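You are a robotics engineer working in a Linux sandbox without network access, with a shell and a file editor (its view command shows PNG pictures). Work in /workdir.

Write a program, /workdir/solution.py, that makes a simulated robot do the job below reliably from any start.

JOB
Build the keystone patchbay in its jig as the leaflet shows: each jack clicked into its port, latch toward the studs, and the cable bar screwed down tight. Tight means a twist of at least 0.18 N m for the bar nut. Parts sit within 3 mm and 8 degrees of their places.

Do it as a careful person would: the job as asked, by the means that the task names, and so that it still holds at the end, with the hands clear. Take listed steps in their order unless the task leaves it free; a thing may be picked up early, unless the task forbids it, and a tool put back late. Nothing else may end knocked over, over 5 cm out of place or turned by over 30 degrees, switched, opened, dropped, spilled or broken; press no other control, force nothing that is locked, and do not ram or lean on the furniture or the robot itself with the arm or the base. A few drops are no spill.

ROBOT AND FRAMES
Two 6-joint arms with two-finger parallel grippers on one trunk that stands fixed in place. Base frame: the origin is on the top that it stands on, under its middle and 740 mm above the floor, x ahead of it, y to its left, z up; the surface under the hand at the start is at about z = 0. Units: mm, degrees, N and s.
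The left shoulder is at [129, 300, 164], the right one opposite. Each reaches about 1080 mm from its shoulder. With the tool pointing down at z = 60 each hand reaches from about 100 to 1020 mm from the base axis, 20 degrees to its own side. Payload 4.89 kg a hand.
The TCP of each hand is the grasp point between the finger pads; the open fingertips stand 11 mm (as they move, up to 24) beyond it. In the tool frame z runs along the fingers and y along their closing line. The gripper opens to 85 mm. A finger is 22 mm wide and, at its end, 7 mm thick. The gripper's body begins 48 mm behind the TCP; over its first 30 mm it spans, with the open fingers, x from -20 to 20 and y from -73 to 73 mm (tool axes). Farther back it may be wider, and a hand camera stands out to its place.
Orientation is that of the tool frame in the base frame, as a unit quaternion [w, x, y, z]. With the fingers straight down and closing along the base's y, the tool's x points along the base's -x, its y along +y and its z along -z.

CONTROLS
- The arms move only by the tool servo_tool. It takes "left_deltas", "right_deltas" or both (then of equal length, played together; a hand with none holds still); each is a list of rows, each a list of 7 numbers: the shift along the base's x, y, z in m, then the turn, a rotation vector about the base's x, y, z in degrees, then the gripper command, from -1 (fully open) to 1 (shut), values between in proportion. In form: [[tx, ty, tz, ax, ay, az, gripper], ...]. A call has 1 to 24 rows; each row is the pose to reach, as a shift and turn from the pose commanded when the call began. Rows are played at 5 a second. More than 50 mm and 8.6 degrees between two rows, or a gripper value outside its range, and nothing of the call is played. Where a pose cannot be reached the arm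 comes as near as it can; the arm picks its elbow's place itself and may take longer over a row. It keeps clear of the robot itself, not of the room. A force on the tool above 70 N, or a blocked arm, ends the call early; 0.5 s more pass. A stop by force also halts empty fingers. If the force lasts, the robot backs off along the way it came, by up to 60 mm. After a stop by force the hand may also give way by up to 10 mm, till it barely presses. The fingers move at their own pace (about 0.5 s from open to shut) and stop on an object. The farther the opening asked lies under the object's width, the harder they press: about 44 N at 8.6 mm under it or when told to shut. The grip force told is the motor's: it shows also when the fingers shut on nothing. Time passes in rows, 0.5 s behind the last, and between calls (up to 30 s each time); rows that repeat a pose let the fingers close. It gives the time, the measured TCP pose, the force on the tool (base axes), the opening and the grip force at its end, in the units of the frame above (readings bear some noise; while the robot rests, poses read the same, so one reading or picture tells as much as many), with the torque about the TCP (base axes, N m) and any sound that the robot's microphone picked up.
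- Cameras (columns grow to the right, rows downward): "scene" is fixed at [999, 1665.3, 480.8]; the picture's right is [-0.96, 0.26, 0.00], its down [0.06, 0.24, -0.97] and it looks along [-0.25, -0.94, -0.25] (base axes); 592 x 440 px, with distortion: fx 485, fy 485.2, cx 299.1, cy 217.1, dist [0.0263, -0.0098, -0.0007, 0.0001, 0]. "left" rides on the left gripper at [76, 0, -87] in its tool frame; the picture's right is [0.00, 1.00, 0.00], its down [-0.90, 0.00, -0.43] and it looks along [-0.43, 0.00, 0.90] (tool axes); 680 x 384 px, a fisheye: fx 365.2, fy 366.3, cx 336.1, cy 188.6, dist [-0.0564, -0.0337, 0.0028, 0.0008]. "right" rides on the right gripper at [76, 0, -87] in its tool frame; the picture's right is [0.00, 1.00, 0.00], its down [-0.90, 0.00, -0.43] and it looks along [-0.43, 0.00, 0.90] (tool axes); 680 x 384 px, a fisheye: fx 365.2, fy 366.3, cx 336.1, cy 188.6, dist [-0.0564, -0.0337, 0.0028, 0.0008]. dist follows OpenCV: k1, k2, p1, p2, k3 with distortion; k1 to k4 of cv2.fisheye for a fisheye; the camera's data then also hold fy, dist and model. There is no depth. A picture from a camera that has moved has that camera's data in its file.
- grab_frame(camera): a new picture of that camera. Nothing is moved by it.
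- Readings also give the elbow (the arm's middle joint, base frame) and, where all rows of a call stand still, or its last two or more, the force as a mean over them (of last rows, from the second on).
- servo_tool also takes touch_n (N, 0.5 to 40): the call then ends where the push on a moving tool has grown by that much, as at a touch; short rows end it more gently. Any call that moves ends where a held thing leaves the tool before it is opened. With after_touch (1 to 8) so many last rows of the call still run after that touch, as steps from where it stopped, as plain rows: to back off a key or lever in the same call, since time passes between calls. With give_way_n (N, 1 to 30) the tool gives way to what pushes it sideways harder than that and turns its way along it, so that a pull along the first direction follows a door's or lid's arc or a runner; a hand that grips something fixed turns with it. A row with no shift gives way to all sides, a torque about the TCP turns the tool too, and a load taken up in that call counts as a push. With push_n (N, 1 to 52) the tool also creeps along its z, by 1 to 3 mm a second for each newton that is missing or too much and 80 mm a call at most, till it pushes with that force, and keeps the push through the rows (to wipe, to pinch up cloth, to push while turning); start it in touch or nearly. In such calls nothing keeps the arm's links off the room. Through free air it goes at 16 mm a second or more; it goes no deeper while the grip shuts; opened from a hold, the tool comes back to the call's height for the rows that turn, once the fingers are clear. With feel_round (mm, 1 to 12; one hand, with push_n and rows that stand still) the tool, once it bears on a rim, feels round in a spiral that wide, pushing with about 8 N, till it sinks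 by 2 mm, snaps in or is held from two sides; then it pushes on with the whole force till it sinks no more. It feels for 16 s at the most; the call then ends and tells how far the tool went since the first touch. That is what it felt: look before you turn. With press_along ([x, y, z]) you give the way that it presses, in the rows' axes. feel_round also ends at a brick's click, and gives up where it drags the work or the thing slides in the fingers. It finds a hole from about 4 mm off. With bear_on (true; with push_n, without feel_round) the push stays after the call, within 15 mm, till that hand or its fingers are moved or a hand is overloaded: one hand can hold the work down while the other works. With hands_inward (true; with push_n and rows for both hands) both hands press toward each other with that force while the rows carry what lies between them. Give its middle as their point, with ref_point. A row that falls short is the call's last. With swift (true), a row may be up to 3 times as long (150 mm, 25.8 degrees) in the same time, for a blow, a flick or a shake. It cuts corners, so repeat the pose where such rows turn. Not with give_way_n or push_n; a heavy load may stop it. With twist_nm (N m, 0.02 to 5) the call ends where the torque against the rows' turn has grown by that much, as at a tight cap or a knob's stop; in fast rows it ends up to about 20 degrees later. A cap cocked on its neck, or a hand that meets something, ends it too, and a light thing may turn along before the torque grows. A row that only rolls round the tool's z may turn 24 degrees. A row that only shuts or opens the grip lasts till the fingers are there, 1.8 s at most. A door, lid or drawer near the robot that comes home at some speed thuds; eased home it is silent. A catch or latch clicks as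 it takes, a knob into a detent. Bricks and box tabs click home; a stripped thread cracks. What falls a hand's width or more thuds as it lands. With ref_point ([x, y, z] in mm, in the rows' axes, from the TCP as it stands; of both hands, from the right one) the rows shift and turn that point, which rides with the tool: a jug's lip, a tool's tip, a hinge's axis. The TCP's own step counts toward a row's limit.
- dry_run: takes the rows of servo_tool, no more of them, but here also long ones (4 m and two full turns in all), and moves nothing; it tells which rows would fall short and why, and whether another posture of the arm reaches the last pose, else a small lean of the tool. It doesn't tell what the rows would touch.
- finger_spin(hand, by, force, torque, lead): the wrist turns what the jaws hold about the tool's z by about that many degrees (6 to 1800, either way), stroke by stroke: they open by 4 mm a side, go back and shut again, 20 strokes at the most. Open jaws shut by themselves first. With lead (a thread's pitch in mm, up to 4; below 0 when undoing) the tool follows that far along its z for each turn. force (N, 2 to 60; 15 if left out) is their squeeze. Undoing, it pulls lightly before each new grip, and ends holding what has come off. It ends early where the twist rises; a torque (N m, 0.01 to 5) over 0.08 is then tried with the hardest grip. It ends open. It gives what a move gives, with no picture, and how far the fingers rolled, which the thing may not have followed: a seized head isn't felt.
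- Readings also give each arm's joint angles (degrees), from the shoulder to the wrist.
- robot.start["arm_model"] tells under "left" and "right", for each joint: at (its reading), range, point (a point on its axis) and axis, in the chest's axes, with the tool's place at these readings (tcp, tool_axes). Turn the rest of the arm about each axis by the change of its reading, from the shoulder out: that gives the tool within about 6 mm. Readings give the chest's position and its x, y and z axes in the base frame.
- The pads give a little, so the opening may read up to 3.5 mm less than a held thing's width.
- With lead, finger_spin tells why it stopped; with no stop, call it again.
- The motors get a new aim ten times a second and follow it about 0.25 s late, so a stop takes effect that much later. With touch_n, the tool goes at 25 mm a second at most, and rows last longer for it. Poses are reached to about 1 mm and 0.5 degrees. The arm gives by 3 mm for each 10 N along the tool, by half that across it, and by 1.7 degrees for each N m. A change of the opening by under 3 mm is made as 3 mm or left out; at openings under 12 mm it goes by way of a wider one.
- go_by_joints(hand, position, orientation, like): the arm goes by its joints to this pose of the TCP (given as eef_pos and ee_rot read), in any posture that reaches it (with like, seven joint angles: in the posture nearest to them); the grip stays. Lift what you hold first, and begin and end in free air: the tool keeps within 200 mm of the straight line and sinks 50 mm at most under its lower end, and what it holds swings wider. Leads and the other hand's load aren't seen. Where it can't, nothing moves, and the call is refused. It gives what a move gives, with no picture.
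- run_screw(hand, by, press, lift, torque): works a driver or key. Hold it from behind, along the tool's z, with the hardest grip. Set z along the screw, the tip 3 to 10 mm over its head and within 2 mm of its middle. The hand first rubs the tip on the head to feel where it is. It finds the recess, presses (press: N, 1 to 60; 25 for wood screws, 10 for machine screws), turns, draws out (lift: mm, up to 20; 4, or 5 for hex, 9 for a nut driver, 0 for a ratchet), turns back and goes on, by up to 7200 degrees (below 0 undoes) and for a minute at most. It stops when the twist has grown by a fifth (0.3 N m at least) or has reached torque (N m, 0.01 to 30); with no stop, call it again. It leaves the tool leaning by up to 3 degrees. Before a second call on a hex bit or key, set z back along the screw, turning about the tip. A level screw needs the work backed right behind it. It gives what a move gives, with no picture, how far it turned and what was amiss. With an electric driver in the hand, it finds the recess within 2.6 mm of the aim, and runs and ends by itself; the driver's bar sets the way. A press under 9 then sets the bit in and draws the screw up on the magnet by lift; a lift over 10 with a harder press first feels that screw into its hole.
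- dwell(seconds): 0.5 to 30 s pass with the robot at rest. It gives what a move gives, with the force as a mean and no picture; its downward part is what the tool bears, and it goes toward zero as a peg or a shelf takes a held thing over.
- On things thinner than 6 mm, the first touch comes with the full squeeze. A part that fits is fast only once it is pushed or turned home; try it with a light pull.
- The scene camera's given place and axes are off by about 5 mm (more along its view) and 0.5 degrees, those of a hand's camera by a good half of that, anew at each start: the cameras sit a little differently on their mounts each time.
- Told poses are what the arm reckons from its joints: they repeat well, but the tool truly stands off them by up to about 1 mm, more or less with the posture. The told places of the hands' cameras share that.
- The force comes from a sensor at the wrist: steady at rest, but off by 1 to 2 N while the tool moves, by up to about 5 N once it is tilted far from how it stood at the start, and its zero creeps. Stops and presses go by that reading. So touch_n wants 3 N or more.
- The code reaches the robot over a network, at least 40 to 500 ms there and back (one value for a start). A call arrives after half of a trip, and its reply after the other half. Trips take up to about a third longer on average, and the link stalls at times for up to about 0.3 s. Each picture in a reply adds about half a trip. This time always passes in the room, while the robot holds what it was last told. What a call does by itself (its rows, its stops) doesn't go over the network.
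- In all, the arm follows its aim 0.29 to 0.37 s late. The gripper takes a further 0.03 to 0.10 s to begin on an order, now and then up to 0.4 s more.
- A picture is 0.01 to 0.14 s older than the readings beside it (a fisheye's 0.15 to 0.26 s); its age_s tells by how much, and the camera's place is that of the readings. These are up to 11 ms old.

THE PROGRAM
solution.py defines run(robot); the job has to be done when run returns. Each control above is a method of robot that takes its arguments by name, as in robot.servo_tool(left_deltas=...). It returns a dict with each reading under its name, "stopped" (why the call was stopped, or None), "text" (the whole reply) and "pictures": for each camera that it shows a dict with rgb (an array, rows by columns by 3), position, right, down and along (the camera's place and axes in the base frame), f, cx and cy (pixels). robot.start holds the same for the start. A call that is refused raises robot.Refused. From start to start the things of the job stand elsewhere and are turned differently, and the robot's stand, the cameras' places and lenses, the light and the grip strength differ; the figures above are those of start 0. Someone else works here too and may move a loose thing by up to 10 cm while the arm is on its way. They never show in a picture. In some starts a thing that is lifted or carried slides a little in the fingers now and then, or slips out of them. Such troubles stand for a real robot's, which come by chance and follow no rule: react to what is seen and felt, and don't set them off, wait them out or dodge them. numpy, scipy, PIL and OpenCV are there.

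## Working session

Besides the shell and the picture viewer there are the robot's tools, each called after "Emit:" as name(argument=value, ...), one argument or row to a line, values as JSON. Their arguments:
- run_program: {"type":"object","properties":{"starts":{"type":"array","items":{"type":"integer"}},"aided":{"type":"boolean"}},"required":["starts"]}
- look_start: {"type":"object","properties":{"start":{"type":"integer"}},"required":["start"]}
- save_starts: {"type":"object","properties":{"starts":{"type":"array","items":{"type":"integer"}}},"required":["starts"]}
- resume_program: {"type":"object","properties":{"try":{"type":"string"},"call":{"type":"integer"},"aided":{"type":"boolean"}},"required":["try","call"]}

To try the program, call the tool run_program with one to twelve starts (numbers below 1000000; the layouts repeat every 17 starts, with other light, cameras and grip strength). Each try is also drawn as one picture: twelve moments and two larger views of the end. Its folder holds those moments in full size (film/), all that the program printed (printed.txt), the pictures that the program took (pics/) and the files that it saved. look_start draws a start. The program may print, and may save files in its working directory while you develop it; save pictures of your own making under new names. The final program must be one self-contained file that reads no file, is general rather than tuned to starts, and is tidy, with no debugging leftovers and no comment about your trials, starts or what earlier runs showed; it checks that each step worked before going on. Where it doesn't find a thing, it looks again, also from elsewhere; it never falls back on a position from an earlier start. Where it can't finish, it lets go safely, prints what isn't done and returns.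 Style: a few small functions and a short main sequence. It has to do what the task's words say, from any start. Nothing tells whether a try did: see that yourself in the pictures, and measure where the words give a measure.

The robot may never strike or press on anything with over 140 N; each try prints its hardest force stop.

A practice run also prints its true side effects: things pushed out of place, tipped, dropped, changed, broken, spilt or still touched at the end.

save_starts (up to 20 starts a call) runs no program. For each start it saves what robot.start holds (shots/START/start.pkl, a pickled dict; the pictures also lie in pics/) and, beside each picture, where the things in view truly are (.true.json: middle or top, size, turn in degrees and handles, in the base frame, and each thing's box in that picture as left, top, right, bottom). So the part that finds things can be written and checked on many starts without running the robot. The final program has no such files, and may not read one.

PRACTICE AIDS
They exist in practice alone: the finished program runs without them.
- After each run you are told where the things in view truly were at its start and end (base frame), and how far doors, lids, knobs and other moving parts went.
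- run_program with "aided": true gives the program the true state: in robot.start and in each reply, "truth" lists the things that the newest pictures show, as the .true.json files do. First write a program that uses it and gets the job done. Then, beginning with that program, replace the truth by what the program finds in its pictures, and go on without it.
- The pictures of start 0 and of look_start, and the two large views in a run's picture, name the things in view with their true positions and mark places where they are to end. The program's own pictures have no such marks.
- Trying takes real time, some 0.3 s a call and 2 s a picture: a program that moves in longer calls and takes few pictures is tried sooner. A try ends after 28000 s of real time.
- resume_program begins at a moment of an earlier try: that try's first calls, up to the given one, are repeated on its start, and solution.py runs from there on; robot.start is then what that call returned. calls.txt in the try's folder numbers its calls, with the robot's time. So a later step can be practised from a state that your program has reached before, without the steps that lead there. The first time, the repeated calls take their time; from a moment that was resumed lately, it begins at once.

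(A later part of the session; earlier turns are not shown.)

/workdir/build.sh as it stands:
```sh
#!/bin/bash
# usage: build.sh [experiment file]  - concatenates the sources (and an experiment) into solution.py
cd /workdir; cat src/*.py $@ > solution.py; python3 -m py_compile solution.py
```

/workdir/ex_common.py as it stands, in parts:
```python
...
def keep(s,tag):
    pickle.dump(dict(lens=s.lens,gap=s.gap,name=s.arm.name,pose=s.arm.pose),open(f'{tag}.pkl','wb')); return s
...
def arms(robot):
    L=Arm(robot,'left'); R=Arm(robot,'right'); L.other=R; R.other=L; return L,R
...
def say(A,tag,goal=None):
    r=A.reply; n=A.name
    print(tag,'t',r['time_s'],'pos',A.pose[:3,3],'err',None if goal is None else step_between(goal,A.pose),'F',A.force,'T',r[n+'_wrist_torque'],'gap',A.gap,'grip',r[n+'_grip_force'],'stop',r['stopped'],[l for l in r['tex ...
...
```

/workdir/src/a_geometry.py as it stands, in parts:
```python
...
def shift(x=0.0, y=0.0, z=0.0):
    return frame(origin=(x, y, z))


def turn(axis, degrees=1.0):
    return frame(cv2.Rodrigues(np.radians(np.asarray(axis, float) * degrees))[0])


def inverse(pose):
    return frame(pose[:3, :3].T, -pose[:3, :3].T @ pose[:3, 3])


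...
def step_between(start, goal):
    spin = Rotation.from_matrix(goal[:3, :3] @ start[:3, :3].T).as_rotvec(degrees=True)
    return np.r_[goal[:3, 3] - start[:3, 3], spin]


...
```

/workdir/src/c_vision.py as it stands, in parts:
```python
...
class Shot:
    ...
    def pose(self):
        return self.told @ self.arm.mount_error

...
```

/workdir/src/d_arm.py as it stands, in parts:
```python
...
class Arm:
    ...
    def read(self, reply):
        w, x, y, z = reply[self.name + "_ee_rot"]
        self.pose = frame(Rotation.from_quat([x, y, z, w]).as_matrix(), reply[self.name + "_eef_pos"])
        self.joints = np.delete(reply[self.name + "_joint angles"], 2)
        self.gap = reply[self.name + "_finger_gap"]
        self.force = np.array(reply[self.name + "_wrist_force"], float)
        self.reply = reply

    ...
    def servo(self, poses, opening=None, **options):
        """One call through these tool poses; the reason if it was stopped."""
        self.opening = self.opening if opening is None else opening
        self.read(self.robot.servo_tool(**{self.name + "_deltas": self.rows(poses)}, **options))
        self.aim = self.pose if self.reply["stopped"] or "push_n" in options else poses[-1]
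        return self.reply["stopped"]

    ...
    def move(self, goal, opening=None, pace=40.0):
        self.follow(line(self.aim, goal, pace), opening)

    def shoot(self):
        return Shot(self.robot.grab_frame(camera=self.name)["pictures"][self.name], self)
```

Emit:
resume_program(
  try="runs/011_start0",
  call=129,
  aided=true,
)

```text
start 0: the program ran to its end; ended at 408 s after 32 calls; force stops 0; side effects: none; picture: runs/012_start0/film.png
truly, at the start (base frame, mm): spacer tube middle [469.0, 469.0, 25.0], turned -79.0 degrees; spacer tube middle [534.0, 310.0, 25.0], turned -91.0 degrees; cable bar middle [390.0, 284.0, 23.0], turned -135.0 degrees; panel jack middle [372.0, 555.0, 17.0], turned -169.0 degrees; panel jack middle [488.0, 252.0, 17.0], turned 98.0 degrees; panel jack middle [583.0, 533.0, 17.0], turned -146.0 degrees; panel jack middle [219.0, 56.0, 17.0], turned 55.0 degrees; panel jack middle [499.0, 678.0, 9.0], turned 4.0 degrees; panel jack middle [529.0, 639.0, 13.0], turned 45.0 degrees; panel jack middle [163.0, 263.0, 17.0], turned -110.0 degrees; panel jack middle [120.0, 207.0, 18.0], turned -83.0 degrees; bar nut middle [293.0, 158.0, 16.0], turned -115.0 degrees; bar nut middle [61.0, 75.0, 8.0], turned -117.0 degrees; patchbay leaflet middle [535.0, 99.0, 133.0], turned -136.0 degrees; keystone panel middle [298.0, 376.0, 35.0], turned -135.0 degrees; patchbay kit board middle [348.0, 327.0, 10.0], turned -135.0 degrees
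truly, at the end (base frame, mm): spacer tube middle [384.0, 442.0, 34.0], turned -71.0 degrees; spacer tube middle [232.0, 290.0, 34.0], turned -91.0 degrees; cable bar middle [309.0, 366.0, 54.0], turned -135.0 degrees; panel jack middle [356.0, 437.0, 24.0], turned -135.0 degrees; panel jack middle [488.0, 252.0, 17.0], turned 99.0 degrees; panel jack middle [583.0, 533.0, 17.0], turned -147.0 degrees; panel jack middle [219.0, 56.0, 17.0], turned 56.0 degrees; panel jack middle [499.0, 678.0, 9.0], turned 4.0 degrees; panel jack middle [530.0, 640.0, 13.0], turned 45.0 degrees; panel jack middle [163.0, 263.0, 17.0], turned -111.0 degrees; panel jack middle [120.0, 206.0, 18.0], turned -84.0 degrees; bar nut middle [232.0, 290.0, 65.0], turned -112.0 degrees; bar nut middle [61.0, 75.0, 8.0], turned -117.0 degrees; keystone panel middle [298.0, 376.0, 35.0], turned -135.0 degrees; patchbay kit board middle [348.0, 327.0, 10.0], turned -135.0 degrees; patchbay leaflet middle [535.0, 99.0, 133.0], turned -136.0 degrees
rr [-0.43  0.13 -2.41  0.02  0.27 60.11] F [0.4 0.  0.6] T [-0.05, 0.04, 0.01] gap 36.4 grip 0.0 stop None []
['chest axes: [[1.0, 0.0, 0.0], [0.0, 1.0, 0.0], [0.0, 0.0, 1.0]]', 'fingers rolled: 360.0', 'strokes: 7'] ['stopped', 'text', 'time_s', 'chest position', 'chest axes', 'fingers rolled', 'strokes', 'truth', 'pictures']
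[{'name': 'bar nut', 'centre': [232.0, 291.0, 68.0], 'size': [26.0, 26.0, 15.0], 'yaw': -114.0, 'tilt': 0, 'foot_top_z': [61.0, 76.0]}, {'name': 'bar nut', 'centre': [61.0, 75.0, 8.0], 'size': [26.0, 26.0, 15.0], 'yaw': -117.0, 'tilt': 0, 'foot_top_z': [0.0, 15.0]}]
spin t 302.1 pos [231.3 289.7  86. ] err [-1.13 -0.67 -3.91 -0.03  0.38 60.53] F [0.4 0.6 0.3] T [-0.11, 0.06, 0.0] gap 38.4 grip 0.0 stop None []
['chest axes: [[1.0, 0.0, 0.0], [0.0, 1.0, 0.0], [0.0, 0.0, 1.0]]', 'fingers rolled: 360.0', 'strokes: 7'] ['stopped', 'text', 'time_s', 'chest position', 'chest axes', 'fingers rolled', 'strokes', 'truth', 'pictures']
[{'name': 'bar nut', 'centre': [232.0, 290.0, 67.0], 'size': [26.0, 26.0, 15.0], 'yaw': -112.0, 'tilt': 0, 'foot_top_z': [60.0, 75.0]}, {'name': 'bar nut', 'centre': [61.0, 75.0, 8.0], 'size': [26.0, 26.0, 15.0], 'yaw': -117.0, 'tilt': 0, 'foot_top_z': [0.0, 15.0]}]
spin t 355.5 pos [231.8 289.   85.3] err [-0.63 -1.37 -4.61  0.33  0.14 60.53] F [0.  0.2 0.3] T [-0.07, 0.0, 0.01] gap 38.4 grip 0.1 stop None []
['chest axes: [[1.0, 0.0, 0.0], [0.0, 1.0, 0.0], [0.0, 0.0, 1.0]]', 'fingers rolled: 360.0', 'strokes: 7'] ['stopped', 'text', 'time_s', 'chest position', 'chest axes', 'fingers rolled', 'strokes', 'truth', 'pictures']
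[{'name': 'bar nut', 'centre': [232.0, 289.0, 66.0], 'size': [26.0, 26.0, 15.0], 'yaw': -113.0, 'tilt': 0, 'foot_top_z': [59.0, 74.0]}, {'name': 'bar nut', 'centre': [61.0, 75.0, 8.0], 'size': [26.0, 26.0, 15.0], 'yaw': -117.0, 'tilt': 0, 'foot_top_z': [0.0, 15.0]}]
spin t 407.6 pos [231.7 289.2  84.2] err [-0.73 -1.17 -5.71  1.05 -0.34 60.36] F [-0.4  0.7  0.1] T [-0.12, -0.07, 0.01] gap 38.4 grip 0.1 stop None []
['chest axes: [[1.0, 0.0, 0.0], [0.0, 1.0, 0.0], [0.0, 0.0, 1.0]]', 'fingers rolled: 360.0', 'strokes: 7'] ['stopped', 'text', 'time_s', 'chest position', 'chest axes', 'fingers rolled', 'strokes', 'truth', 'pictures']
[{'name': 'bar nut', 'centre': [232.0, 290.0, 65.0], 'size': [26.0, 26.0, 15.0], 'yaw': -112.0, 'tilt': 0, 'foot_top_z': [58.0, 73.0]}, {'name': 'bar nut', 'centre': [61.0, 75.0, 8.0], 'size': [26.0, 26.0, 15.0], 'yaw': -117.0, 'tilt': 0, 'foot_top_z': [0.0, 15.0]}]
```

```bash
cd /workdir && cat $(ls -d runs/* | tail -1)/printed.txt | cut -c1-700
```

```text
[292.41 157.67   8.  ] 377.19705
down t 180.3 pos [293.  158.2  35.5] err [ 0.59  0.53 -0.2  -0.09  0.21  0.03] F [1.2 0.  0.3] T [-0.03, 0.17, 0.03] gap 46.1 grip 0.1 stop None []
closed t 181.9 pos [293.  158.2  35.6] err [ 0.59  0.53 -0.1  -0.09  0.21  0.03] F [ 1.1 -0.3  0.9] T [0.02, 0.17, 0.03] gap 24.5 grip 44.4 stop None []
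[-0.92  0.35 -0.  ]
[ 1.09  0.9  27.61]
[-1.64  0.77  0.   -0.    0.    0.53]
near t 187.2 pos [232.6 290.8  92.4] err [ 0.17  0.43 -0.51 -0.06 -0.15  0.13] F [0.4 0.8 0.2] T [-0.15, 0.05, 0.02] gap 24.5 grip 43.6 stop None []
touch t 189.4 pos [232.2 290.7  88.8] err [-0.23  0.33 -1.11 -0.06 -0.15  0.13] F [0.8 0.7 0.8] T [-0.08, 0.11, 0.01] gap 24.0 grip 43.6 stop stopped in row 7 (left hand): the force on the tool changed by as much as was asked; the commanded pose now lies on the row's line, as far along as the tool got []
push t 190.6 pos [232.3 290.6  88.7] err [-0.13  0.23 -1.21 -0.06 -0.15  0.13] F [-0.8  1.1  6.4] T [-0.14, 0.13, 0.01] gap 24.0 grip 44.0 stop None []
spin t 251.4 pos [232.  290.5  87.5] err [-0.43  0.13 -2.41  0.02  0.27 60.11] F [0.4 0.  0.6] T [-0.05, 0.04, 0.01] gap 36.4 grip 0.0 stop None []
['chest axes: [[1.0, 0.0, 0.0], [0.0, 1.0, 0.0], [0.0, 0.0, 1.0]]', 'fingers rolled: 360.0', 'strokes: 7'] ['stopped', 'text', 'time_s', 'chest position', 'chest axes', 'fingers rolled', 'strokes', 'truth', 'pictures']
[{'name': 'bar nut', 'centre': [232.0, 291.0, 68.0], 'size': [26.0, 26.0, 15.0], 'yaw': -114.0, 'tilt': 0, 'foot_top_z': [61.0, 76.0]}, {'name': 'bar nut', 'centre': [61.0, 75.0, 8.0], 'size': [26.0, 26.0, 15.0], 'yaw': -117.0, 'tilt': 0, 'foot_top_z': [0.0, 15.0]}]
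spin t 302.1 pos [231.3 289.7  86. ] err [-1.13 -0.67 -3.91 -0.03  0.38 60.53] F [0.4 0.6 0.3] T [-0.11, 0.06, 0.0] gap 38.4 grip 0.0 stop None []
['chest axes: [[1.0, 0.0, 0.0], [0.0, 1.0, 0.0], [0.0, 0.0, 1.0]]', 'fingers rolled: 360.0', 'strokes: 7'] ['stopped', 'text', 'time_s', 'chest position', 'chest axes', 'fingers rolled', 'strokes', 'truth', 'pictures']
[{'name': 'bar nut', 'centre': [232.0, 290.0, 67.0], 'size': [26.0, 26.0, 15.0], 'yaw': -112.0, 'tilt': 0, 'foot_top_z': [60.0, 75.0]}, {'name': 'bar nut', 'centre': [61.0, 75.0, 8.0], 'size': [26.0, 26.0, 15.0], 'yaw': -117.0, 'tilt': 0, 'foot_top_z': [0.0, 15.0]}]
spin t 355.5 pos [231.8 289.   85.3] err [-0.63 -1.37 -4.61  0.33  0.14 60.53] F [0.  0.2 0.3] T [-0.07, 0.0, 0.01] gap 38.4 grip 0.1 stop None []
['chest axes: [[1.0, 0.0, 0.0], [0.0, 1.0, 0.0], [0.0, 0.0, 1.0]]', 'fingers rolled: 360.0', 'strokes: 7'] ['stopped', 'text', 'time_s', 'chest position', 'chest axes', 'fingers rolled', 'strokes', 'truth', 'pictures']
[{'name': 'bar nut', 'centre': [232.0, 289.0, 66.0], 'size': [26.0, 26.0, 15.0], 'yaw': -113.0, 'tilt': 0, 'foot_top_z': [59.0, 74.0]}, {'name': 'bar nut', 'centre': [61.0, 75.0, 8.0], 'size': [26.0, 26.0, 15.0], 'yaw': -117.0, 'tilt': 0, 'foot_top_z': [0.0, 15.0]}]
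spin t 407.6 pos [231.7 289.2  84.2] err [-0.73 -1.17 -5.71  1.05 -0.34 60.36] F [-0.4  0.7  0.1] T [-0.12, -0.07, 0.01] gap 38.4 grip 0.1 stop None []
['chest axes: [[1.0, 0.0, 0.0], [0.0, 1.0, 0.0], [0.0, 0.0, 1.0]]', 'fingers rolled: 360.0', 'strokes: 7'] ['stopped', 'text', 'time_s', 'chest position', 'chest axes', 'fingers rolled', 'strokes', 'truth', 'pictures']
[{'name': 'bar nut', 'centre': [232.0, 290.0, 65.0], 'size': [26.0, 26.0, 15.0], 'yaw': -112.0, 'tilt': 0, 'foot_top_z': [58.0, 73.0]}, {'name': 'bar nut', 'centre': [61.0, 75.0, 8.0], 'size': [26.0, 26.0, 15.0], 'yaw': -117.0, 'tilt': 0, 'foot_top_z': [0.0, 15.0]}]
```

```bash
cd /workdir; tail -4 runs/012_start0/calls.txt; cat > ex7.py <<'E'
def run(robot):
    L,R=arms(robot); t0=time.time()
    for i in range(4):
        r=robot.finger_spin(hand='left',by=1080,force=20,torque=0.3,lead=1.0); L.read(r); L.aim=L.pose; say(L,'spin'); print(r['text'].split('\n')[20:],{k:r[k] for k in r if not k.startswith(('left_','right_','chest','text','truth','pic'))}); 
        print([x for x in robot.grab_frame(camera='left').get('truth',[]) if 'nut' in x['name']][0], time.time()-t0)
        if r['fingers rolled']<200: break
    L.opening=38
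    L.servo([L.aim]*4,0); say(L,'grip')
    L.servo([L.aim@turn(Z,a) for a in np.arange(1,21)*1.],twist_nm=.25); say(L,'twist'); print(L.reply['text'].split('\n')[17:])
    L.read(robot.dwell(seconds=.5)); say(L,'dwell')
    for i in range(3): L.servo([L.aim@turn(Z,.3)]*3); say(L,'more')
    L.servo([L.aim]*4,40); say(L,'open'); L.move(shift(0,0,40)@L.aim); keep(L.shoot(),'e0')
E
./build.sh ex_common.py ex7.py
```

```text
158 355.7 s grab_frame
159 407.6 s finger_spin
160 407.6 s grab_frame
161 407.8 s grab_frame
```

Emit:
resume_program(
  try="runs/012_start0",
  call=159,
  aided=true,
)

```text
start 0: the program ran to its end; ended at 518 s after 13 calls; force stops 0; side effects: none; picture: runs/013_start0/film.png
truly, at the start (base frame, mm): spacer tube middle [469.0, 469.0, 25.0], turned -79.0 degrees; spacer tube middle [534.0, 310.0, 25.0], turned -91.0 degrees; cable bar middle [390.0, 284.0, 23.0], turned -135.0 degrees; panel jack middle [372.0, 555.0, 17.0], turned -169.0 degrees; panel jack middle [488.0, 252.0, 17.0], turned 98.0 degrees; panel jack middle [583.0, 533.0, 17.0], turned -146.0 degrees; panel jack middle [219.0, 56.0, 17.0], turned 55.0 degrees; panel jack middle [499.0, 678.0, 9.0], turned 4.0 degrees; panel jack middle [529.0, 639.0, 13.0], turned 45.0 degrees; panel jack middle [163.0, 263.0, 17.0], turned -110.0 degrees; panel jack middle [120.0, 207.0, 18.0], turned -83.0 degrees; bar nut middle [293.0, 158.0, 16.0], turned -115.0 degrees; bar nut middle [61.0, 75.0, 8.0], turned -117.0 degrees; patchbay leaflet middle [535.0, 99.0, 133.0], turned -136.0 degrees; keystone panel middle [298.0, 376.0, 35.0], turned -135.0 degrees; patchbay kit board middle [348.0, 327.0, 10.0], turned -135.0 degrees
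truly, at the end (base frame, mm): spacer tube middle [385.0, 442.0, 34.0], turned -71.0 degrees; spacer tube middle [232.0, 290.0, 34.0], turned -92.0 degrees; cable bar middle [309.0, 366.0, 53.0], turned -135.0 degrees; panel jack middle [356.0, 437.0, 24.0], turned -135.0 degrees; panel jack middle [488.0, 252.0, 17.0], turned 99.0 degrees; panel jack middle [583.0, 533.0, 17.0], turned -147.0 degrees; panel jack middle [219.0, 56.0, 17.0], turned 56.0 degrees; panel jack middle [499.0, 678.0, 9.0], turned 4.0 degrees; panel jack middle [530.0, 641.0, 13.0], turned 45.0 degrees; panel jack middle [163.0, 263.0, 17.0], turned -111.0 degrees; panel jack middle [120.0, 206.0, 18.0], turned -84.0 degrees; bar nut middle [232.0, 290.0, 63.0], turned -37.0 degrees; bar nut middle [61.0, 75.0, 8.0], turned -117.0 degrees; keystone panel middle [298.0, 376.0, 35.0], turned -135.0 degrees; patchbay kit board middle [348.0, 327.0, 10.0], turned -135.0 degrees; patchbay leaflet middle [535.0, 99.0, 133.0], turned -136.0 degrees
spin t 470.7 pos [232.2 290.3  84.2] err None F [-0.1  0.1 -0.1] T [-0.02, -0.04, 0.02] gap 38.4 grip 0.0 stop None []
['chest axes: [[1.0, 0.0, 0.0], [0.0, 1.0, 0.0], [0.0, 0.0, 1.0]]', 'fingers rolled: 470.0', 'strokes: 8'] {'stopped': None, 'time_s': 470.7, 'fingers rolled': 470.0, 'strokes': 8}
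{'name': 'bar nut', 'centre': [232.0, 290.0, 64.0], 'size': [26.0, 26.0, 15.0], 'yaw': 138.0, 'tilt': 0, 'foot_top_z': [56.0, 71.0]} 137.56418585777283
spin t 506.9 pos [231.9 290.4  84. ] err None F [ 0.1 -0.1  0.2] T [0.01, 0.0, 0.03] gap 38.1 grip 0.0 stop the twist at the wrist rose to the torque asked for []
['chest axes: [[1.0, 0.0, 0.0], [0.0, 1.0, 0.0], [0.0, 0.0, 1.0]]', 'fingers rolled: 138.0', 'strokes: 4', 'stopped: the twist at the wrist rose to the torque asked for'] {'stopped': 'the twist at the wrist rose to the torque asked for', 'time_s': 506.9, 'fingers rolled': 138.0, 'strokes': 4}
{'name': 'bar nut', 'centre': [232.0, 290.0, 63.0], 'size': [26.0, 26.0, 15.0], 'yaw': -37.0, 'tilt': 0, 'foot_top_z': [56.0, 71.0]} 212.62611365318298
grip t 508.7 pos [231.9 290.3  84.2] err None F [-0.1  0.3  0.4] T [-0.16, 0.06, 0.19] gap 24.0 grip 43.7 stop None []
twist t 510.2 pos [231.8 290.5  84.2] err None F [0.2 1.3 0.5] T [-0.15, 0.01, -0.17] gap 24.0 grip 44.3 stop stopped in row 5 (left hand): the torque grew by the amount asked; the commanded pose is now the measured one []
["left joints allow a turn about the tool's z of: [40.0, -100.0]", 'chest position: [0.0, -0.0, 164.0]', 'chest axes: [[1.0, 0.0, 0.0], [0.0, 1.0, 0.0], [0.0, 0.0, 1.0]]', 'stopped in row 5 (left hand): the torque grew by the amount asked; the commanded pose is now the measured one']
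dwell t 511.2 pos [231.8 290.4  84.2] err None F [0.  1.1 0.7] T [-0.12, -0.02, -0.11] gap 24.0 grip 43.2 stop None []
more t 512.5 pos [231.9 290.4  84.2] err None F [0.2 0.9 0.8] T [-0.16, -0.04, -0.03] gap 24.0 grip 43.8 stop None []
more t 513.8 pos [231.9 290.4  84.2] err None F [-0.2  1.   0.7] T [-0.11, 0.02, 0.23] gap 24.0 grip 44.2 stop None []
more t 515.0 pos [231.9 290.4  84.2] err None F [-0.7  1.2  0.5] T [-0.15, -0.05, 0.14] gap 24.0 grip 44.1 stop None []
open t 516.7 pos [231.9 290.4  84.2] err None F [0.3 0.9 0.6] T [-0.15, 0.04, 0.03] gap 40.0 grip 0.1 stop None []
```

```bash
cd /workdir; cat $(ls -d runs/* | tail -1)/printed.txt | cut -c1-600
```

```text
spin t 470.7 pos [232.2 290.3  84.2] err None F [-0.1  0.1 -0.1] T [-0.02, -0.04, 0.02] gap 38.4 grip 0.0 stop None []
['chest axes: [[1.0, 0.0, 0.0], [0.0, 1.0, 0.0], [0.0, 0.0, 1.0]]', 'fingers rolled: 470.0', 'strokes: 8'] {'stopped': None, 'time_s': 470.7, 'fingers rolled': 470.0, 'strokes': 8}
{'name': 'bar nut', 'centre': [232.0, 290.0, 64.0], 'size': [26.0, 26.0, 15.0], 'yaw': 138.0, 'tilt': 0, 'foot_top_z': [56.0, 71.0]} 137.56418585777283
spin t 506.9 pos [231.9 290.4  84. ] err None F [ 0.1 -0.1  0.2] T [0.01, 0.0, 0.03] gap 38.1 grip 0.0 stop the twist at the wrist rose to the torque asked for []
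['chest axes: [[1.0, 0.0, 0.0], [0.0, 1.0, 0.0], [0.0, 0.0, 1.0]]', 'fingers rolled: 138.0', 'strokes: 4', 'stopped: the twist at the wrist rose to the torque asked for'] {'stopped': 'the twist at the wrist rose to the torque asked for', 'time_s': 506.9, 'fingers rolled': 138.0, 'strokes': 4}
{'name': 'bar nut', 'centre': [232.0, 290.0, 63.0], 'size': [26.0, 26.0, 15.0], 'yaw': -37.0, 'tilt': 0, 'foot_top_z': [56.0, 71.0]} 212.62611365318298
grip t 508.7 pos [231.9 290.3  84.2] err None F [-0.1  0.3  0.4] T [-0.16, 0.06, 0.19] gap 24.0 grip 43.7 stop None []
twist t 510.2 pos [231.8 290.5  84.2] err None F [0.2 1.3 0.5] T [-0.15, 0.01, -0.17] gap 24.0 grip 44.3 stop stopped in row 5 (left hand): the torque grew by the amount asked; the commanded pose is now the measured one []
["left joints allow a turn about the tool's z of: [40.0, -100.0]", 'chest position: [0.0, -0.0, 164.0]', 'chest axes: [[1.0, 0.0, 0.0], [0.0, 1.0, 0.0], [0.0, 0.0, 1.0]]', 'stopped in row 5 (left hand): the torque grew by the amount asked; the commanded pose is now the measured one']
dwell t 511.2 pos [231.8 290.4  84.2] err None F [0.  1.1 0.7] T [-0.12, -0.02, -0.11] gap 24.0 grip 43.2 stop None []
more t 512.5 pos [231.9 290.4  84.2] err None F [0.2 0.9 0.8] T [-0.16, -0.04, -0.03] gap 24.0 grip 43.8 stop None []
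more t 513.8 pos [231.9 290.4  84.2] err None F [-0.2  1.   0.7] T [-0.11, 0.02, 0.23] gap 24.0 grip 44.2 stop None []
more t 515.0 pos [231.9 290.4  84.2] err None F [-0.7  1.2  0.5] T [-0.15, -0.05, 0.14] gap 24.0 grip 44.1 stop None []
open t 516.7 pos [231.9 290.4  84.2] err None F [0.3 0.9 0.6] T [-0.15, 0.04, 0.03] gap 40.0 grip 0.1 stop None []
```

```bash
cd /workdir && sed -n '140,150p' runs/012_start0/calls.txt; cat > ex7.py <<'E'
def nut(robot): return [(x['centre'],x['yaw']) for x in robot.grab_frame(camera='left').get('truth',[]) if 'nut' in x['name']][0]
def run(robot):
    L,R=arms(robot); t0=time.time(); L.opening=0; print(L.joints)
    home=L.aim; A=160; z=0; total=0
    L.servo([home@turn(Z,a) for a in np.arange(1,4)*20.],21); say(L,'first'); total=60; cur=60
    for i in range(11):
        h=home@shift(0,0,total/360)
        L.servo([L.aim]+[h@turn(Z,a) for a in np.linspace(cur,-80,9)[1:]],36); cur=-80
        L.servo([L.aim]*2,21)
        st=L.servo([h@shift(0,0,(a+80)/360)@turn(Z,a) for a in np.linspace(-80,80,9)[1:]],twist_nm=.2); say(L,'stroke'); cur=step_between(np.eye(4),inverse(home)@L.pose)[5]; total+=cur+80
        print(total,round(time.time()-t0))
    print(nut(robot))
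    for i in range(3):
        h=home@shift(0,0,total/360)
        L.servo([L.aim]+[h@turn(Z,a) for a in np.linspace(cur,-80,9)[1:]],36); cur=-80
        L.servo([L.aim]*2,0)
        done=0
        while cur<80:
            step=10 if not done else 4
            cur+=step; total+=step
            L.servo([home@shift(0,0,total/360)@turn(Z,cur)]*4); a=L.reply['left_wrist_torque']; hd=[l for l in L.reply['text'].split('\n') if 'heard' in l]
            print(round(total),a,L.force,L.gap,hd,nut(robot) if done or abs(a[2])>.15 else '')
            if a[2]>.15: done+=1
            if done>16 or hd: return
E
./build.sh ex_common.py ex7.py
```

```text
140 182.0 s grab_frame
141 183.7 s servo_tool
142 183.7 s dry_run
143 185.6 s servo_tool
144 185.7 s grab_frame
145 187.2 s servo_tool
146 187.3 s grab_frame
147 189.4 s servo_tool
148 190.6 s servo_tool
149 190.7 s grab_frame
150 251.4 s finger_spin
```

Emit:
resume_program(
  try="runs/012_start0",
  call=148,
  aided=true,
)

```text
start 0: the program crashed; ended at 199 s after 5 calls; force stops 0; side effects: pp nut0 is still touched; picture: runs/014_start0/film.png
truly, at the start (base frame, mm): spacer tube middle [469.0, 469.0, 25.0], turned -79.0 degrees; spacer tube middle [534.0, 310.0, 25.0], turned -91.0 degrees; cable bar middle [390.0, 284.0, 23.0], turned -135.0 degrees; panel jack middle [372.0, 555.0, 17.0], turned -169.0 degrees; panel jack middle [488.0, 252.0, 17.0], turned 98.0 degrees; panel jack middle [583.0, 533.0, 17.0], turned -146.0 degrees; panel jack middle [219.0, 56.0, 17.0], turned 55.0 degrees; panel jack middle [499.0, 678.0, 9.0], turned 4.0 degrees; panel jack middle [529.0, 639.0, 13.0], turned 45.0 degrees; panel jack middle [163.0, 263.0, 17.0], turned -110.0 degrees; panel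 jack middle [120.0, 207.0, 18.0], turned -83.0 degrees; bar nut middle [293.0, 158.0, 16.0], turned -115.0 degrees; bar nut middle [61.0, 75.0, 8.0], turned -117.0 degrees; patchbay leaflet middle [535.0, 99.0, 133.0], turned -136.0 degrees; keystone panel middle [298.0, 376.0, 35.0], turned -135.0 degrees; patchbay kit board middle [348.0, 327.0, 10.0], turned -135.0 degrees
truly, at the end (base frame, mm): spacer tube middle [385.0, 443.0, 34.0], turned -71.0 degrees; spacer tube middle [233.0, 290.0, 34.0], turned -91.0 degrees; cable bar middle [309.0, 367.0, 54.0], turned -135.0 degrees; panel jack middle [356.0, 438.0, 24.0], turned -135.0 degrees; panel jack middle [488.0, 252.0, 17.0], turned 98.0 degrees; panel jack middle [583.0, 533.0, 17.0], turned -148.0 degrees; panel jack middle [219.0, 56.0, 17.0], turned 56.0 degrees; panel jack middle [499.0, 678.0, 9.0], turned 4.0 degrees; panel jack middle [529.0, 640.0, 13.0], turned 45.0 degrees; panel jack middle [163.0, 263.0, 17.0], turned -111.0 degrees; panel jack middle [120.0, 207.0, 18.0], turned -83.0 degrees; bar nut middle [232.0, 291.0, 69.0], turned 93.0 degrees; bar nut middle [61.0, 75.0, 8.0], turned -117.0 degrees; keystone panel middle [299.0, 377.0, 35.0], turned -135.0 degrees; patchbay kit board middle [348.0, 327.0, 10.0], turned -135.0 degrees; patchbay leaflet middle [535.0, 99.0, 133.0], turned -136.0 degrees
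[ -1.7 -45.1 155.  110.1  89.9  43.4]
first t 192.1 pos [232.5 290.3  89. ] err None F [-1.3  1.2  6.8] T [-0.14, 0.1, 0.03] gap 24.0 grip 22.6 stop None []
stroke t 198.7 pos [231.8 290.2  86.4] err None F [-1.6 -2.4  0.8] T [-0.16, 0.01, 0.05] gap 24.0 grip 19.7 stop None []
157.37213459399777 21
Traceback (most recent call last):
  File "solution.py", line 518, in run
    L.servo([L.aim]+[h@turn(Z,a) for a in np.linspace(cur,-80,9)[1:]],36); cur=-80
    ~~~~~~~^^^^^^^^^^^^^^^^^^^^^^^^^^^^^^^^^^^^^^^^^^^^^^^^^^^^^^^^^^^^^^
  File "solution.py", line 457, in servo
    self.read(self.robot.servo_tool(**{self.name + "_deltas": self.rows(poses)}, **options))
              ~~~~~~~~~~~~~~~~~~~~~^^^^^^^^^^^^^^^^^^^^^^^^^^^^^^^^^^^^^^^^^^^^^^^^^^^^^^^^
Refused: row 2 steps farther than a row can; nothing moved
```

```bash
cd /workdir; cat $(ls -d runs/* | tail -1)/printed.txt | cut -c1-260
```

```text
[ -1.7 -45.1 155.  110.1  89.9  43.4]
first t 192.1 pos [232.5 290.3  89. ] err None F [-1.3  1.2  6.8] T [-0.14, 0.1, 0.03] gap 24.0 grip 22.6 stop None []
stroke t 198.7 pos [231.8 290.2  86.4] err None F [-1.6 -2.4  0.8] T [-0.16, 0.01, 0.05] gap 24.0 grip 19.7 stop None []
157.37213459399777 21
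Traceback (most recent call last):
  File "solution.py", line 518, in run
    L.servo([L.aim]+[h@turn(Z,a) for a in np.linspace(cur,-80,9)[1:]],36); cur=-80
    ~~~~~~~^^^^^^^^^^^^^^^^^^^^^^^^^^^^^^^^^^^^^^^^^^^^^^^^^^^^^^^^^^^^^^
  File "solution.py", line 457, in servo
    self.read(self.robot.servo_tool(**{self.name + "_deltas": self.rows(poses)}, **options))
              ~~~~~~~~~~~~~~~~~~~~~^^^^^^^^^^^^^^^^^^^^^^^^^^^^^^^^^^^^^^^^^^^^^^^^^^^^^^^^
Refused: row 2 steps farther than a row can; nothing moved
```

```bash
cd /workdir && cat > ex7.py <<'E'
def nut(robot): return [(x['centre'],x['yaw']) for x in robot.grab_frame(camera='left').get('truth',[]) if 'nut' in x['name']][0]
def run(robot):
    L,R=arms(robot); t0=time.time(); L.opening=0; print(L.joints,[k for k in robot.start if 'allow' in k])
    home=L.aim@turn(Z,30); W=60; total=90; cur=W
    L.servo([home@turn(Z,a) for a in np.linspace(-30,W,6)[1:]],21); say(L,'first')
    for i in range(15):
        h=home@shift(0,0,total/360)
        L.servo([L.aim]+[h@turn(Z,a) for a in np.linspace(cur,-W,7)[1:]],36); cur=-W
        L.servo([L.aim]*2,21)
        st=L.servo([h@shift(0,0,(a+W)/360)@turn(Z,a) for a in np.linspace(-W,W,7)[1:]],twist_nm=.2); say(L,'stroke'); cur=step_between(np.eye(4),inverse(home)@L.pose)[5]; total+=cur+W
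        print(total,round(time.time()-t0))
    print(nut(robot)); done=0
    for i in range(4):
        h=home@shift(0,0,total/360)
        L.servo([L.aim]+[h@turn(Z,a) for a in np.linspace(cur,-W,7)[1:]],36); cur=-W
        L.servo([L.aim]*2,0)
        while cur<W:
            step=12 if not done else 5
            cur+=step; total+=step
            L.servo([home@shift(0,0,total/360)@turn(Z,cur)]*4); a=L.reply['left_wrist_torque']; hd=[l for l in L.reply['text'].split('\n') if 'heard' in l]
            print(round(total),a,L.force,L.gap,hd,nut(robot) if done or abs(a[2])>.15 else '')
            if a[2]>.15: done+=1
            if done>18 or hd: return
E
./build.sh ex_common.py ex7.py
```

```text
(no output)
```

Emit:
resume_program(
  try="runs/012_start0",
  call=148,
  aided=true,
)

```text
start 0: the program crashed; ended at 198 s after 5 calls; force stops 0; side effects: pp nut0 is still touched; picture: runs/015_start0/film.png
truly, at the start (base frame, mm): spacer tube middle [469.0, 469.0, 25.0], turned -79.0 degrees; spacer tube middle [534.0, 310.0, 25.0], turned -91.0 degrees; cable bar middle [390.0, 284.0, 23.0], turned -135.0 degrees; panel jack middle [372.0, 555.0, 17.0], turned -169.0 degrees; panel jack middle [488.0, 252.0, 17.0], turned 98.0 degrees; panel jack middle [583.0, 533.0, 17.0], turned -146.0 degrees; panel jack middle [219.0, 56.0, 17.0], turned 55.0 degrees; panel jack middle [499.0, 678.0, 9.0], turned 4.0 degrees; panel jack middle [529.0, 639.0, 13.0], turned 45.0 degrees; panel jack middle [163.0, 263.0, 17.0], turned -110.0 degrees; panel jack middle [120.0, 207.0, 18.0], turned -83.0 degrees; bar nut middle [293.0, 158.0, 16.0], turned -115.0 degrees; bar nut middle [61.0, 75.0, 8.0], turned -117.0 degrees; patchbay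 leaflet middle [535.0, 99.0, 133.0], turned -136.0 degrees; keystone panel middle [298.0, 376.0, 35.0], turned -135.0 degrees; patchbay kit board middle [348.0, 327.0, 10.0], turned -135.0 degrees
truly, at the end (base frame, mm): spacer tube middle [385.0, 443.0, 34.0], turned -71.0 degrees; spacer tube middle [233.0, 290.0, 34.0], turned -91.0 degrees; cable bar middle [309.0, 367.0, 54.0], turned -135.0 degrees; panel jack middle [356.0, 438.0, 24.0], turned -135.0 degrees; panel jack middle [488.0, 252.0, 17.0], turned 97.0 degrees; panel jack middle [583.0, 533.0, 17.0], turned -147.0 degrees; panel jack middle [219.0, 56.0, 17.0], turned 55.0 degrees; panel jack middle [499.0, 678.0, 9.0], turned 4.0 degrees; panel jack middle [529.0, 640.0, 13.0], turned 45.0 degrees; panel jack middle [163.0, 263.0, 17.0], turned -110.0 degrees; panel jack middle [120.0, 207.0, 18.0], turned -83.0 degrees; bar nut middle [233.0, 290.0, 69.0], turned 109.0 degrees; bar nut middle [61.0, 75.0, 8.0], turned -117.0 degrees; keystone panel middle [299.0, 377.0, 35.0], turned -135.0 degrees; patchbay kit board middle [348.0, 327.0, 10.0], turned -135.0 degrees; patchbay leaflet middle [535.0, 99.0, 133.0], turned -136.0 degrees
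[ -1.7 -45.1 155.  110.1  89.9  43.4] ["left joints allow a turn about the tool's z of"]
first t 192.1 pos [232.4 290.4  89. ] err None F [-1.   0.5  6.7] T [-0.09, 0.11, -0.02] gap 24.0 grip 22.6 stop None []
stroke t 197.9 pos [231.9 290.   86.7] err None F [-4.  -2.7  1.5] T [-0.09, 0.1, 0.04] gap 25.7 grip 16.3 stop None []
137.37251212423362 19
Traceback (most recent call last):
  File "solution.py", line 518, in run
    L.servo([L.aim]+[h@turn(Z,a) for a in np.linspace(cur,-W,7)[1:]],36); cur=-W
    ~~~~~~~^^^^^^^^^^^^^^^^^^^^^^^^^^^^^^^^^^^^^^^^^^^^^^^^^^^^^^^^^^^^^
  File "solution.py", line 457, in servo
    self.read(self.robot.servo_tool(**{self.name + "_deltas": self.rows(poses)}, **options))
              ~~~~~~~~~~~~~~~~~~~~~^^^^^^^^^^^^^^^^^^^^^^^^^^^^^^^^^^^^^^^^^^^^^^^^^^^^^^^^
Refused: row 2 steps farther than a row can; nothing moved
```

```bash
cd /workdir; cat $(ls -d runs/* | tail -1)/printed.txt | cut -c1-200 | head -48
```

```text
[ -1.7 -45.1 155.  110.1  89.9  43.4] ["left joints allow a turn about the tool's z of"]
first t 192.1 pos [232.4 290.4  89. ] err None F [-1.   0.5  6.7] T [-0.09, 0.11, -0.02] gap 24.0 grip 22.6 stop None []
stroke t 197.9 pos [231.9 290.   86.7] err None F [-4.  -2.7  1.5] T [-0.09, 0.1, 0.04] gap 25.7 grip 16.3 stop None []
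137.37251212423362 19
Traceback (most recent call last):
  File "solution.py", line 518, in run
    L.servo([L.aim]+[h@turn(Z,a) for a in np.linspace(cur,-W,7)[1:]],36); cur=-W
    ~~~~~~~^^^^^^^^^^^^^^^^^^^^^^^^^^^^^^^^^^^^^^^^^^^^^^^^^^^^^^^^^^^^^
  File "solution.py", line 457, in servo
    self.read(self.robot.servo_tool(**{self.name + "_deltas": self.rows(poses)}, **options))
              ~~~~~~~~~~~~~~~~~~~~~^^^^^^^^^^^^^^^^^^^^^^^^^^^^^^^^^^^^^^^^^^^^^^^^^^^^^^^^
Refused: row 2 steps farther than a row can; nothing moved
```

```bash
cd /workdir && cat > ex7.py <<'E'
def run(robot):
    L,R=arms(robot); t0=time.time(); L.opening=0; print(L.joints,robot.start["left joints allow a turn about the tool's z of"])
    home=L.aim@turn(Z,30); W=60; total=90; cur=W
    def tell(tag): print(tag,L.reply['time_s'],step_between(np.eye(4),inverse(home)@L.pose),L.joints,L.gap,[l for l in L.reply['text'].split('\n')[17:] if 'chest' not in l])
    L.servo([home@turn(Z,a) for a in np.linspace(-30,W,6)[1:]],21); tell('first')
    h=home@shift(0,0,total/360)
    L.servo([L.aim]+[h@turn(Z,a) for a in np.linspace(cur,-W,7)[1:]],36); cur=-W; tell('back')
    L.servo([L.aim]*2,21); tell('grip')
    st=L.servo([h@shift(0,0,(a+W)/360)@turn(Z,a) for a in np.linspace(-W,W,7)[1:]],twist_nm=.2); tell('stroke')
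    L.read(robot.dwell(seconds=1)); tell('dwell')
E
./build.sh ex_common.py ex7.py
```

```text
(no output)
```

Emit:
resume_program(
  try="runs/012_start0",
  call=148,
  aided=true,
)

```text
start 0: the program ran to its end; ended at 200 s after 5 calls; force stops 0; side effects: pp nut0 is still touched; picture: runs/016_start0/film.png
truly, at the start (base frame, mm): spacer tube middle [469.0, 469.0, 25.0], turned -79.0 degrees; spacer tube middle [534.0, 310.0, 25.0], turned -91.0 degrees; cable bar middle [390.0, 284.0, 23.0], turned -135.0 degrees; panel jack middle [372.0, 555.0, 17.0], turned -169.0 degrees; panel jack middle [488.0, 252.0, 17.0], turned 98.0 degrees; panel jack middle [583.0, 533.0, 17.0], turned -146.0 degrees; panel jack middle [219.0, 56.0, 17.0], turned 55.0 degrees; panel jack middle [499.0, 678.0, 9.0], turned 4.0 degrees; panel jack middle [529.0, 639.0, 13.0], turned 45.0 degrees; panel jack middle [163.0, 263.0, 17.0], turned -110.0 degrees; panel jack middle [120.0, 207.0, 18.0], turned -83.0 degrees; bar nut middle [293.0, 158.0, 16.0], turned -115.0 degrees; bar nut middle [61.0, 75.0, 8.0], turned -117.0 degrees; patchbay leaflet middle [535.0, 99.0, 133.0], turned -136.0 degrees; keystone panel middle [298.0, 376.0, 35.0], turned -135.0 degrees; patchbay kit board middle [348.0, 327.0, 10.0], turned -135.0 degrees
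truly, at the end (base frame, mm): spacer tube middle [385.0, 443.0, 34.0], turned -71.0 degrees; spacer tube middle [233.0, 290.0, 34.0], turned -91.0 degrees; cable bar middle [309.0, 367.0, 54.0], turned -135.0 degrees; panel jack middle [356.0, 438.0, 24.0], turned -135.0 degrees; panel jack middle [488.0, 252.0, 17.0], turned 97.0 degrees; panel jack middle [583.0, 533.0, 17.0], turned -146.0 degrees; panel jack middle [219.0, 56.0, 17.0], turned 55.0 degrees; panel jack middle [499.0, 678.0, 9.0], turned 4.0 degrees; panel jack middle [529.0, 640.0, 13.0], turned 45.0 degrees; panel jack middle [163.0, 263.0, 17.0], turned -110.0 degrees; panel jack middle [120.0, 207.0, 18.0], turned -83.0 degrees; bar nut middle [233.0, 290.0, 69.0], turned 109.0 degrees; bar nut middle [61.0, 75.0, 8.0], turned -117.0 degrees; keystone panel middle [299.0, 377.0, 35.0], turned -135.0 degrees; patchbay kit board middle [348.0, 327.0, 10.0], turned -135.0 degrees; patchbay leaflet middle [535.0, 99.0, 133.0], turned -136.0 degrees
[ -1.7 -45.1 155.  110.1  89.9  43.4] [10.0, -130.0]
first 192.1 [ -0.17  -0.15   0.     0.12   0.26 -12.52] [ -1.8 -45.  154.9 110.   89.8  25.8] 24.0 ['right_elbow: [33.9, -393.1, 586.9]', "left joints allow a turn about the tool's z of: [0.0, -150.0]"]
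back 194.8 [  -0.87    0.18    2.2     0.09    0.23 -132.67] [ -1.8 -44.8 155.3 110.7  89.8 145.9] 36.4 ["left joints allow a turn about the tool's z of: [110.0, -30.0]"]
grip 196.1 [  -0.06   -0.12    2.     -0.22    0.33 -132.67] [ -1.9 -44.8 155.2 110.5  89.7 145.8] 25.7 ['right_joint angles: [-34.9, -5.0, 0.0, 98.0, 93.0, 90.3, 0.3]', 'right_elbow: [33.9, -393.1, 586.9]', "left joints allow a turn about the tool's z of: [110.0, -30.0]"]
stroke 197.9 [  0.43  -0.4    2.3   -0.16   0.57 -12.63] [ -1.3 -44.1 155.1 110.6  90.   26.4] 25.7 ["left joints allow a turn about the tool's z of: [0.0, -140.0]"]
dwell 199.5 [  0.33  -0.43   2.3   -0.16   0.57 -12.63] [ -1.4 -44.1 155.  110.6  89.9  26.2] 25.7 ['right_joint angles: [-34.9, -5.0, 0.0, 98.0, 93.0, 90.3, 0.3]', 'right_elbow: [33.9, -393.1, 586.9]']
```

```bash
cd /workdir && cat > ex7.py <<'E'
def nut(robot): return [(x['centre'],x['yaw']) for x in robot.grab_frame(camera='left').get('truth',[]) if 'nut' in x['name']][0]
def run(robot):
    L,R=arms(robot); t0=time.time(); L.opening=0
    home=L.pose@turn(Z,-60); L.aim=shift(0,0,-.3*L.force[2])@L.pose; W=60; total=0; cur=W
    for i in range(16):
        h=home@shift(0,0,total/360)
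        L.servo([h@turn(Z,cur)]*2+[h@turn(Z,a) for a in np.linspace(cur,-W,7)[1:]],36); cur=-W
        L.servo([L.aim]*2,21)
        st=L.servo([h@shift(0,0,(a+W)/360)@turn(Z,a) for a in np.linspace(-W,W,7)[1:]],twist_nm=.2); say(L,'stroke'); cur=step_between(np.eye(4),inverse(home)@L.pose)[5]; total+=cur+W
        print(total,round(time.time()-t0))
    print(nut(robot)); done=0
    for i in range(4):
        h=home@shift(0,0,total/360)
        L.servo([L.aim]*2+[h@turn(Z,a) for a in np.linspace(cur,-W,7)[1:]],36); cur=-W
        L.servo([L.aim]*2,0)
        while cur<W:
            step=12 if not done else 5
            cur+=step; total+=step
            L.servo([home@shift(0,0,total/360)@turn(Z,cur)]*4); a=L.reply['left_wrist_torque']; hd=[l for l in L.reply['text'].split('\n') if 'heard' in l]
            print(round(total),a,L.force,L.gap,hd,nut(robot) if done or abs(a[2])>.15 else '')
            if a[2]>.15: done+=1
            if done>18 or hd: return
E
./build.sh ex_common.py ex7.py
```

```text
(no output)
```

Emit:
resume_program(
  try="runs/012_start0",
  call=148,
  aided=true,
)

```text
start 0: the program ran to its end; ended at 354 s after 120 calls; force stops 0; side effects: pp nut0 is still touched; picture: runs/017_start0/film.png
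truly, at the start (base frame, mm): spacer tube middle [469.0, 469.0, 25.0], turned -79.0 degrees; spacer tube middle [534.0, 310.0, 25.0], turned -91.0 degrees; cable bar middle [390.0, 284.0, 23.0], turned -135.0 degrees; panel jack middle [372.0, 555.0, 17.0], turned -169.0 degrees; panel jack middle [488.0, 252.0, 17.0], turned 98.0 degrees; panel jack middle [583.0, 533.0, 17.0], turned -146.0 degrees; panel jack middle [219.0, 56.0, 17.0], turned 55.0 degrees; panel jack middle [499.0, 678.0, 9.0], turned 4.0 degrees; panel jack middle [529.0, 639.0, 13.0], turned 45.0 degrees; panel jack middle [163.0, 263.0, 17.0], turned -110.0 degrees; panel jack middle [120.0, 207.0, 18.0], turned -83.0 degrees; bar nut middle [293.0, 158.0, 16.0], turned -115.0 degrees; bar nut middle [61.0, 75.0, 8.0], turned -117.0 degrees; patchbay leaflet middle [535.0, 99.0, 133.0], turned -136.0 degrees; keystone panel middle [298.0, 376.0, 35.0], turned -135.0 degrees; patchbay kit board middle [348.0, 327.0, 10.0], turned -135.0 degrees
truly, at the end (base frame, mm): spacer tube middle [385.0, 442.0, 34.0], turned -71.0 degrees; spacer tube middle [233.0, 291.0, 34.0], turned -92.0 degrees; cable bar middle [309.0, 366.0, 53.0], turned -135.0 degrees; panel jack middle [357.0, 437.0, 24.0], turned -135.0 degrees; panel jack middle [489.0, 252.0, 17.0], turned 98.0 degrees; panel jack middle [583.0, 533.0, 17.0], turned -147.0 degrees; panel jack middle [219.0, 56.0, 17.0], turned 56.0 degrees; panel jack middle [499.0, 678.0, 9.0], turned 128.0 degrees; panel jack middle [530.0, 641.0, 13.0], turned 45.0 degrees; panel jack middle [163.0, 263.0, 17.0], turned -111.0 degrees; panel jack middle [120.0, 207.0, 18.0], turned -84.0 degrees; bar nut middle [232.0, 291.0, 63.0], turned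 -62.0 degrees; bar nut middle [61.0, 75.0, 8.0], turned -117.0 degrees; keystone panel middle [299.0, 377.0, 35.0], turned -135.0 degrees; patchbay kit board middle [348.0, 327.0, 10.0], turned -135.0 degrees; patchbay leaflet middle [535.0, 99.0, 133.0], turned -136.0 degrees
[-0.02, 0.02, 0.01] [-0.2  0.   0.5] 25.7 [] 
1995 [-0.01, 0.0, 0.03] [-0.1  0.1  0. ] 25.7 [] 
2007 [-0.12, 0.12, 0.0] [0.5 0.7 0.9] 25.7 [] 
2019 [-0.11, 0.04, -0.01] [0.1 0.7 0.4] 25.7 [] 
2031 [-0.04, 0.05, 0.0] [ 0.6 -0.1 -0.1] 25.7 [] 
2043 [-0.12, 0.09, 0.03] [ 0.5 -0.3  0.6] 25.7 [] 
2055 [-0.21, 0.06, -0.09] [ 0.2  0.3 -0.3] 24.0 [] 
2067 [-0.22, 0.09, 0.29] [1.2 1.  0.2] 24.0 [] ([232.0, 291.0, 63.0], -17.0)
2072 [-0.26, 0.24, 0.05] [-0.2  0.3  1.5] 24.0 [] ([232.0, 291.0, 63.0], -21.0)
2077 [-0.2, 0.19, 0.11] [-0.3  0.4  1.3] 24.0 [] ([232.0, 291.0, 63.0], -26.0)
2082 [-0.2, 0.18, 0.43] [ 1.4  0.2 -0.1] 24.0 [] ([232.0, 291.0, 63.0], -30.0)
2087 [-0.17, 0.2, 0.45] [ 1.5  0.6 -0.1] 24.0 [] ([232.0, 291.0, 63.0], -35.0)
2092 [-0.18, 0.15, 0.47] [ 0.7  0.6 -0.1] 24.0 [] ([232.0, 291.0, 63.0], -39.0)
2097 [-0.02, 0.03, 0.44] [ 0.1 -0.4  0.4] 24.5 [] ([232.0, 291.0, 63.0], -44.0)
2102 [-0.15, 0.21, 0.56] [0.6 0.3 0.2] 24.5 [] ([232.0, 291.0, 63.0], -48.0)
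2107 [-0.11, -0.13, 0.42] [-4.1  0.7  1.8] 24.5 [] ([232.0, 291.0, 63.0], -52.0)
2112 [-0.16, 0.08, 0.67] [-0.4  1.   0.4] 24.8 [] ([232.0, 291.0, 63.0], -56.0)
2117 [-0.17, 0.06, 0.52] [ 0.2 -0.2  0.3] 25.2 [] ([232.0, 291.0, 63.0], -56.0)
2122 [-0.02, -0.09, 0.27] [-1.2 -0.6  0.2] 25.7 [] ([232.0, 291.0, 63.0], -57.0)
2127 [-0.19, 0.15, 0.33] [-1.8 -3.4  1.4] 26.0 [] ([232.0, 291.0, 63.0], -58.0)
2132 [-0.14, 0.19, 0.37] [-2.9  0.6  0.1] 26.0 [] ([232.0, 291.0, 63.0], -58.0)
2137 [-0.02, 0.08, 0.25] [-2.9 -0.9  0.4] 25.7 [] ([233.0, 290.0, 63.0], -58.0)
2142 [-0.02, 0.04, 0.11] [ 0.8  0.4 -0.1] 25.7 [] ([232.0, 291.0, 63.0], -58.0)
2147 [-0.11, 0.04, 0.13] [-0.5  0.5  0.7] 24.8 [] ([232.0, 291.0, 64.0], -58.0)
2152 [-0.15, 0.02, 0.15] [-0.6  1.5  0.6] 24.5 [] ([232.0, 291.0, 63.0], -58.0)
2157 [-0.01, -0.04, 0.53] [-0.3 -0.4  0.4] 24.5 [] ([232.0, 291.0, 63.0], -59.0)
2162 [-0.19, -0.03, 0.59] [-0.8  0.8 -0.1] 24.8 [] ([232.0, 291.0, 63.0], -60.0)
2167 [-0.15, 0.0, 0.47] [ 0.9  2.5 -0.2] 25.2 [] ([232.0, 290.0, 63.0], -61.0)
2172 [-0.22, -0.05, 0.39] [-0.5  0.4  1.2] 26.0 [] ([232.0, 291.0, 63.0], -61.0)
2177 [-0.01, -0.12, 0.02] [ 0.   0.  -0.1] 25.7 [] ([232.0, 291.0, 63.0], -61.0)
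2182 [-0.03, -0.07, -0.05] [0.2 0.3 0.2] 25.2 [] ([232.0, 291.0, 63.0], -61.0)
2187 [0.01, -0.12, -0.15] [-0.2  0.  -0.2] 24.5 [] ([232.0, 291.0, 63.0], -61.0)
2192 [-0.3, 0.11, 0.43] [-0.4  0.4  0.9] 24.0 [] ([232.0, 291.0, 63.0], -61.0)
2197 [0.06, -0.33, 0.34] [-1.9 -0.6  0.3] 24.8 [] ([232.0, 291.0, 63.0], -62.0)
```

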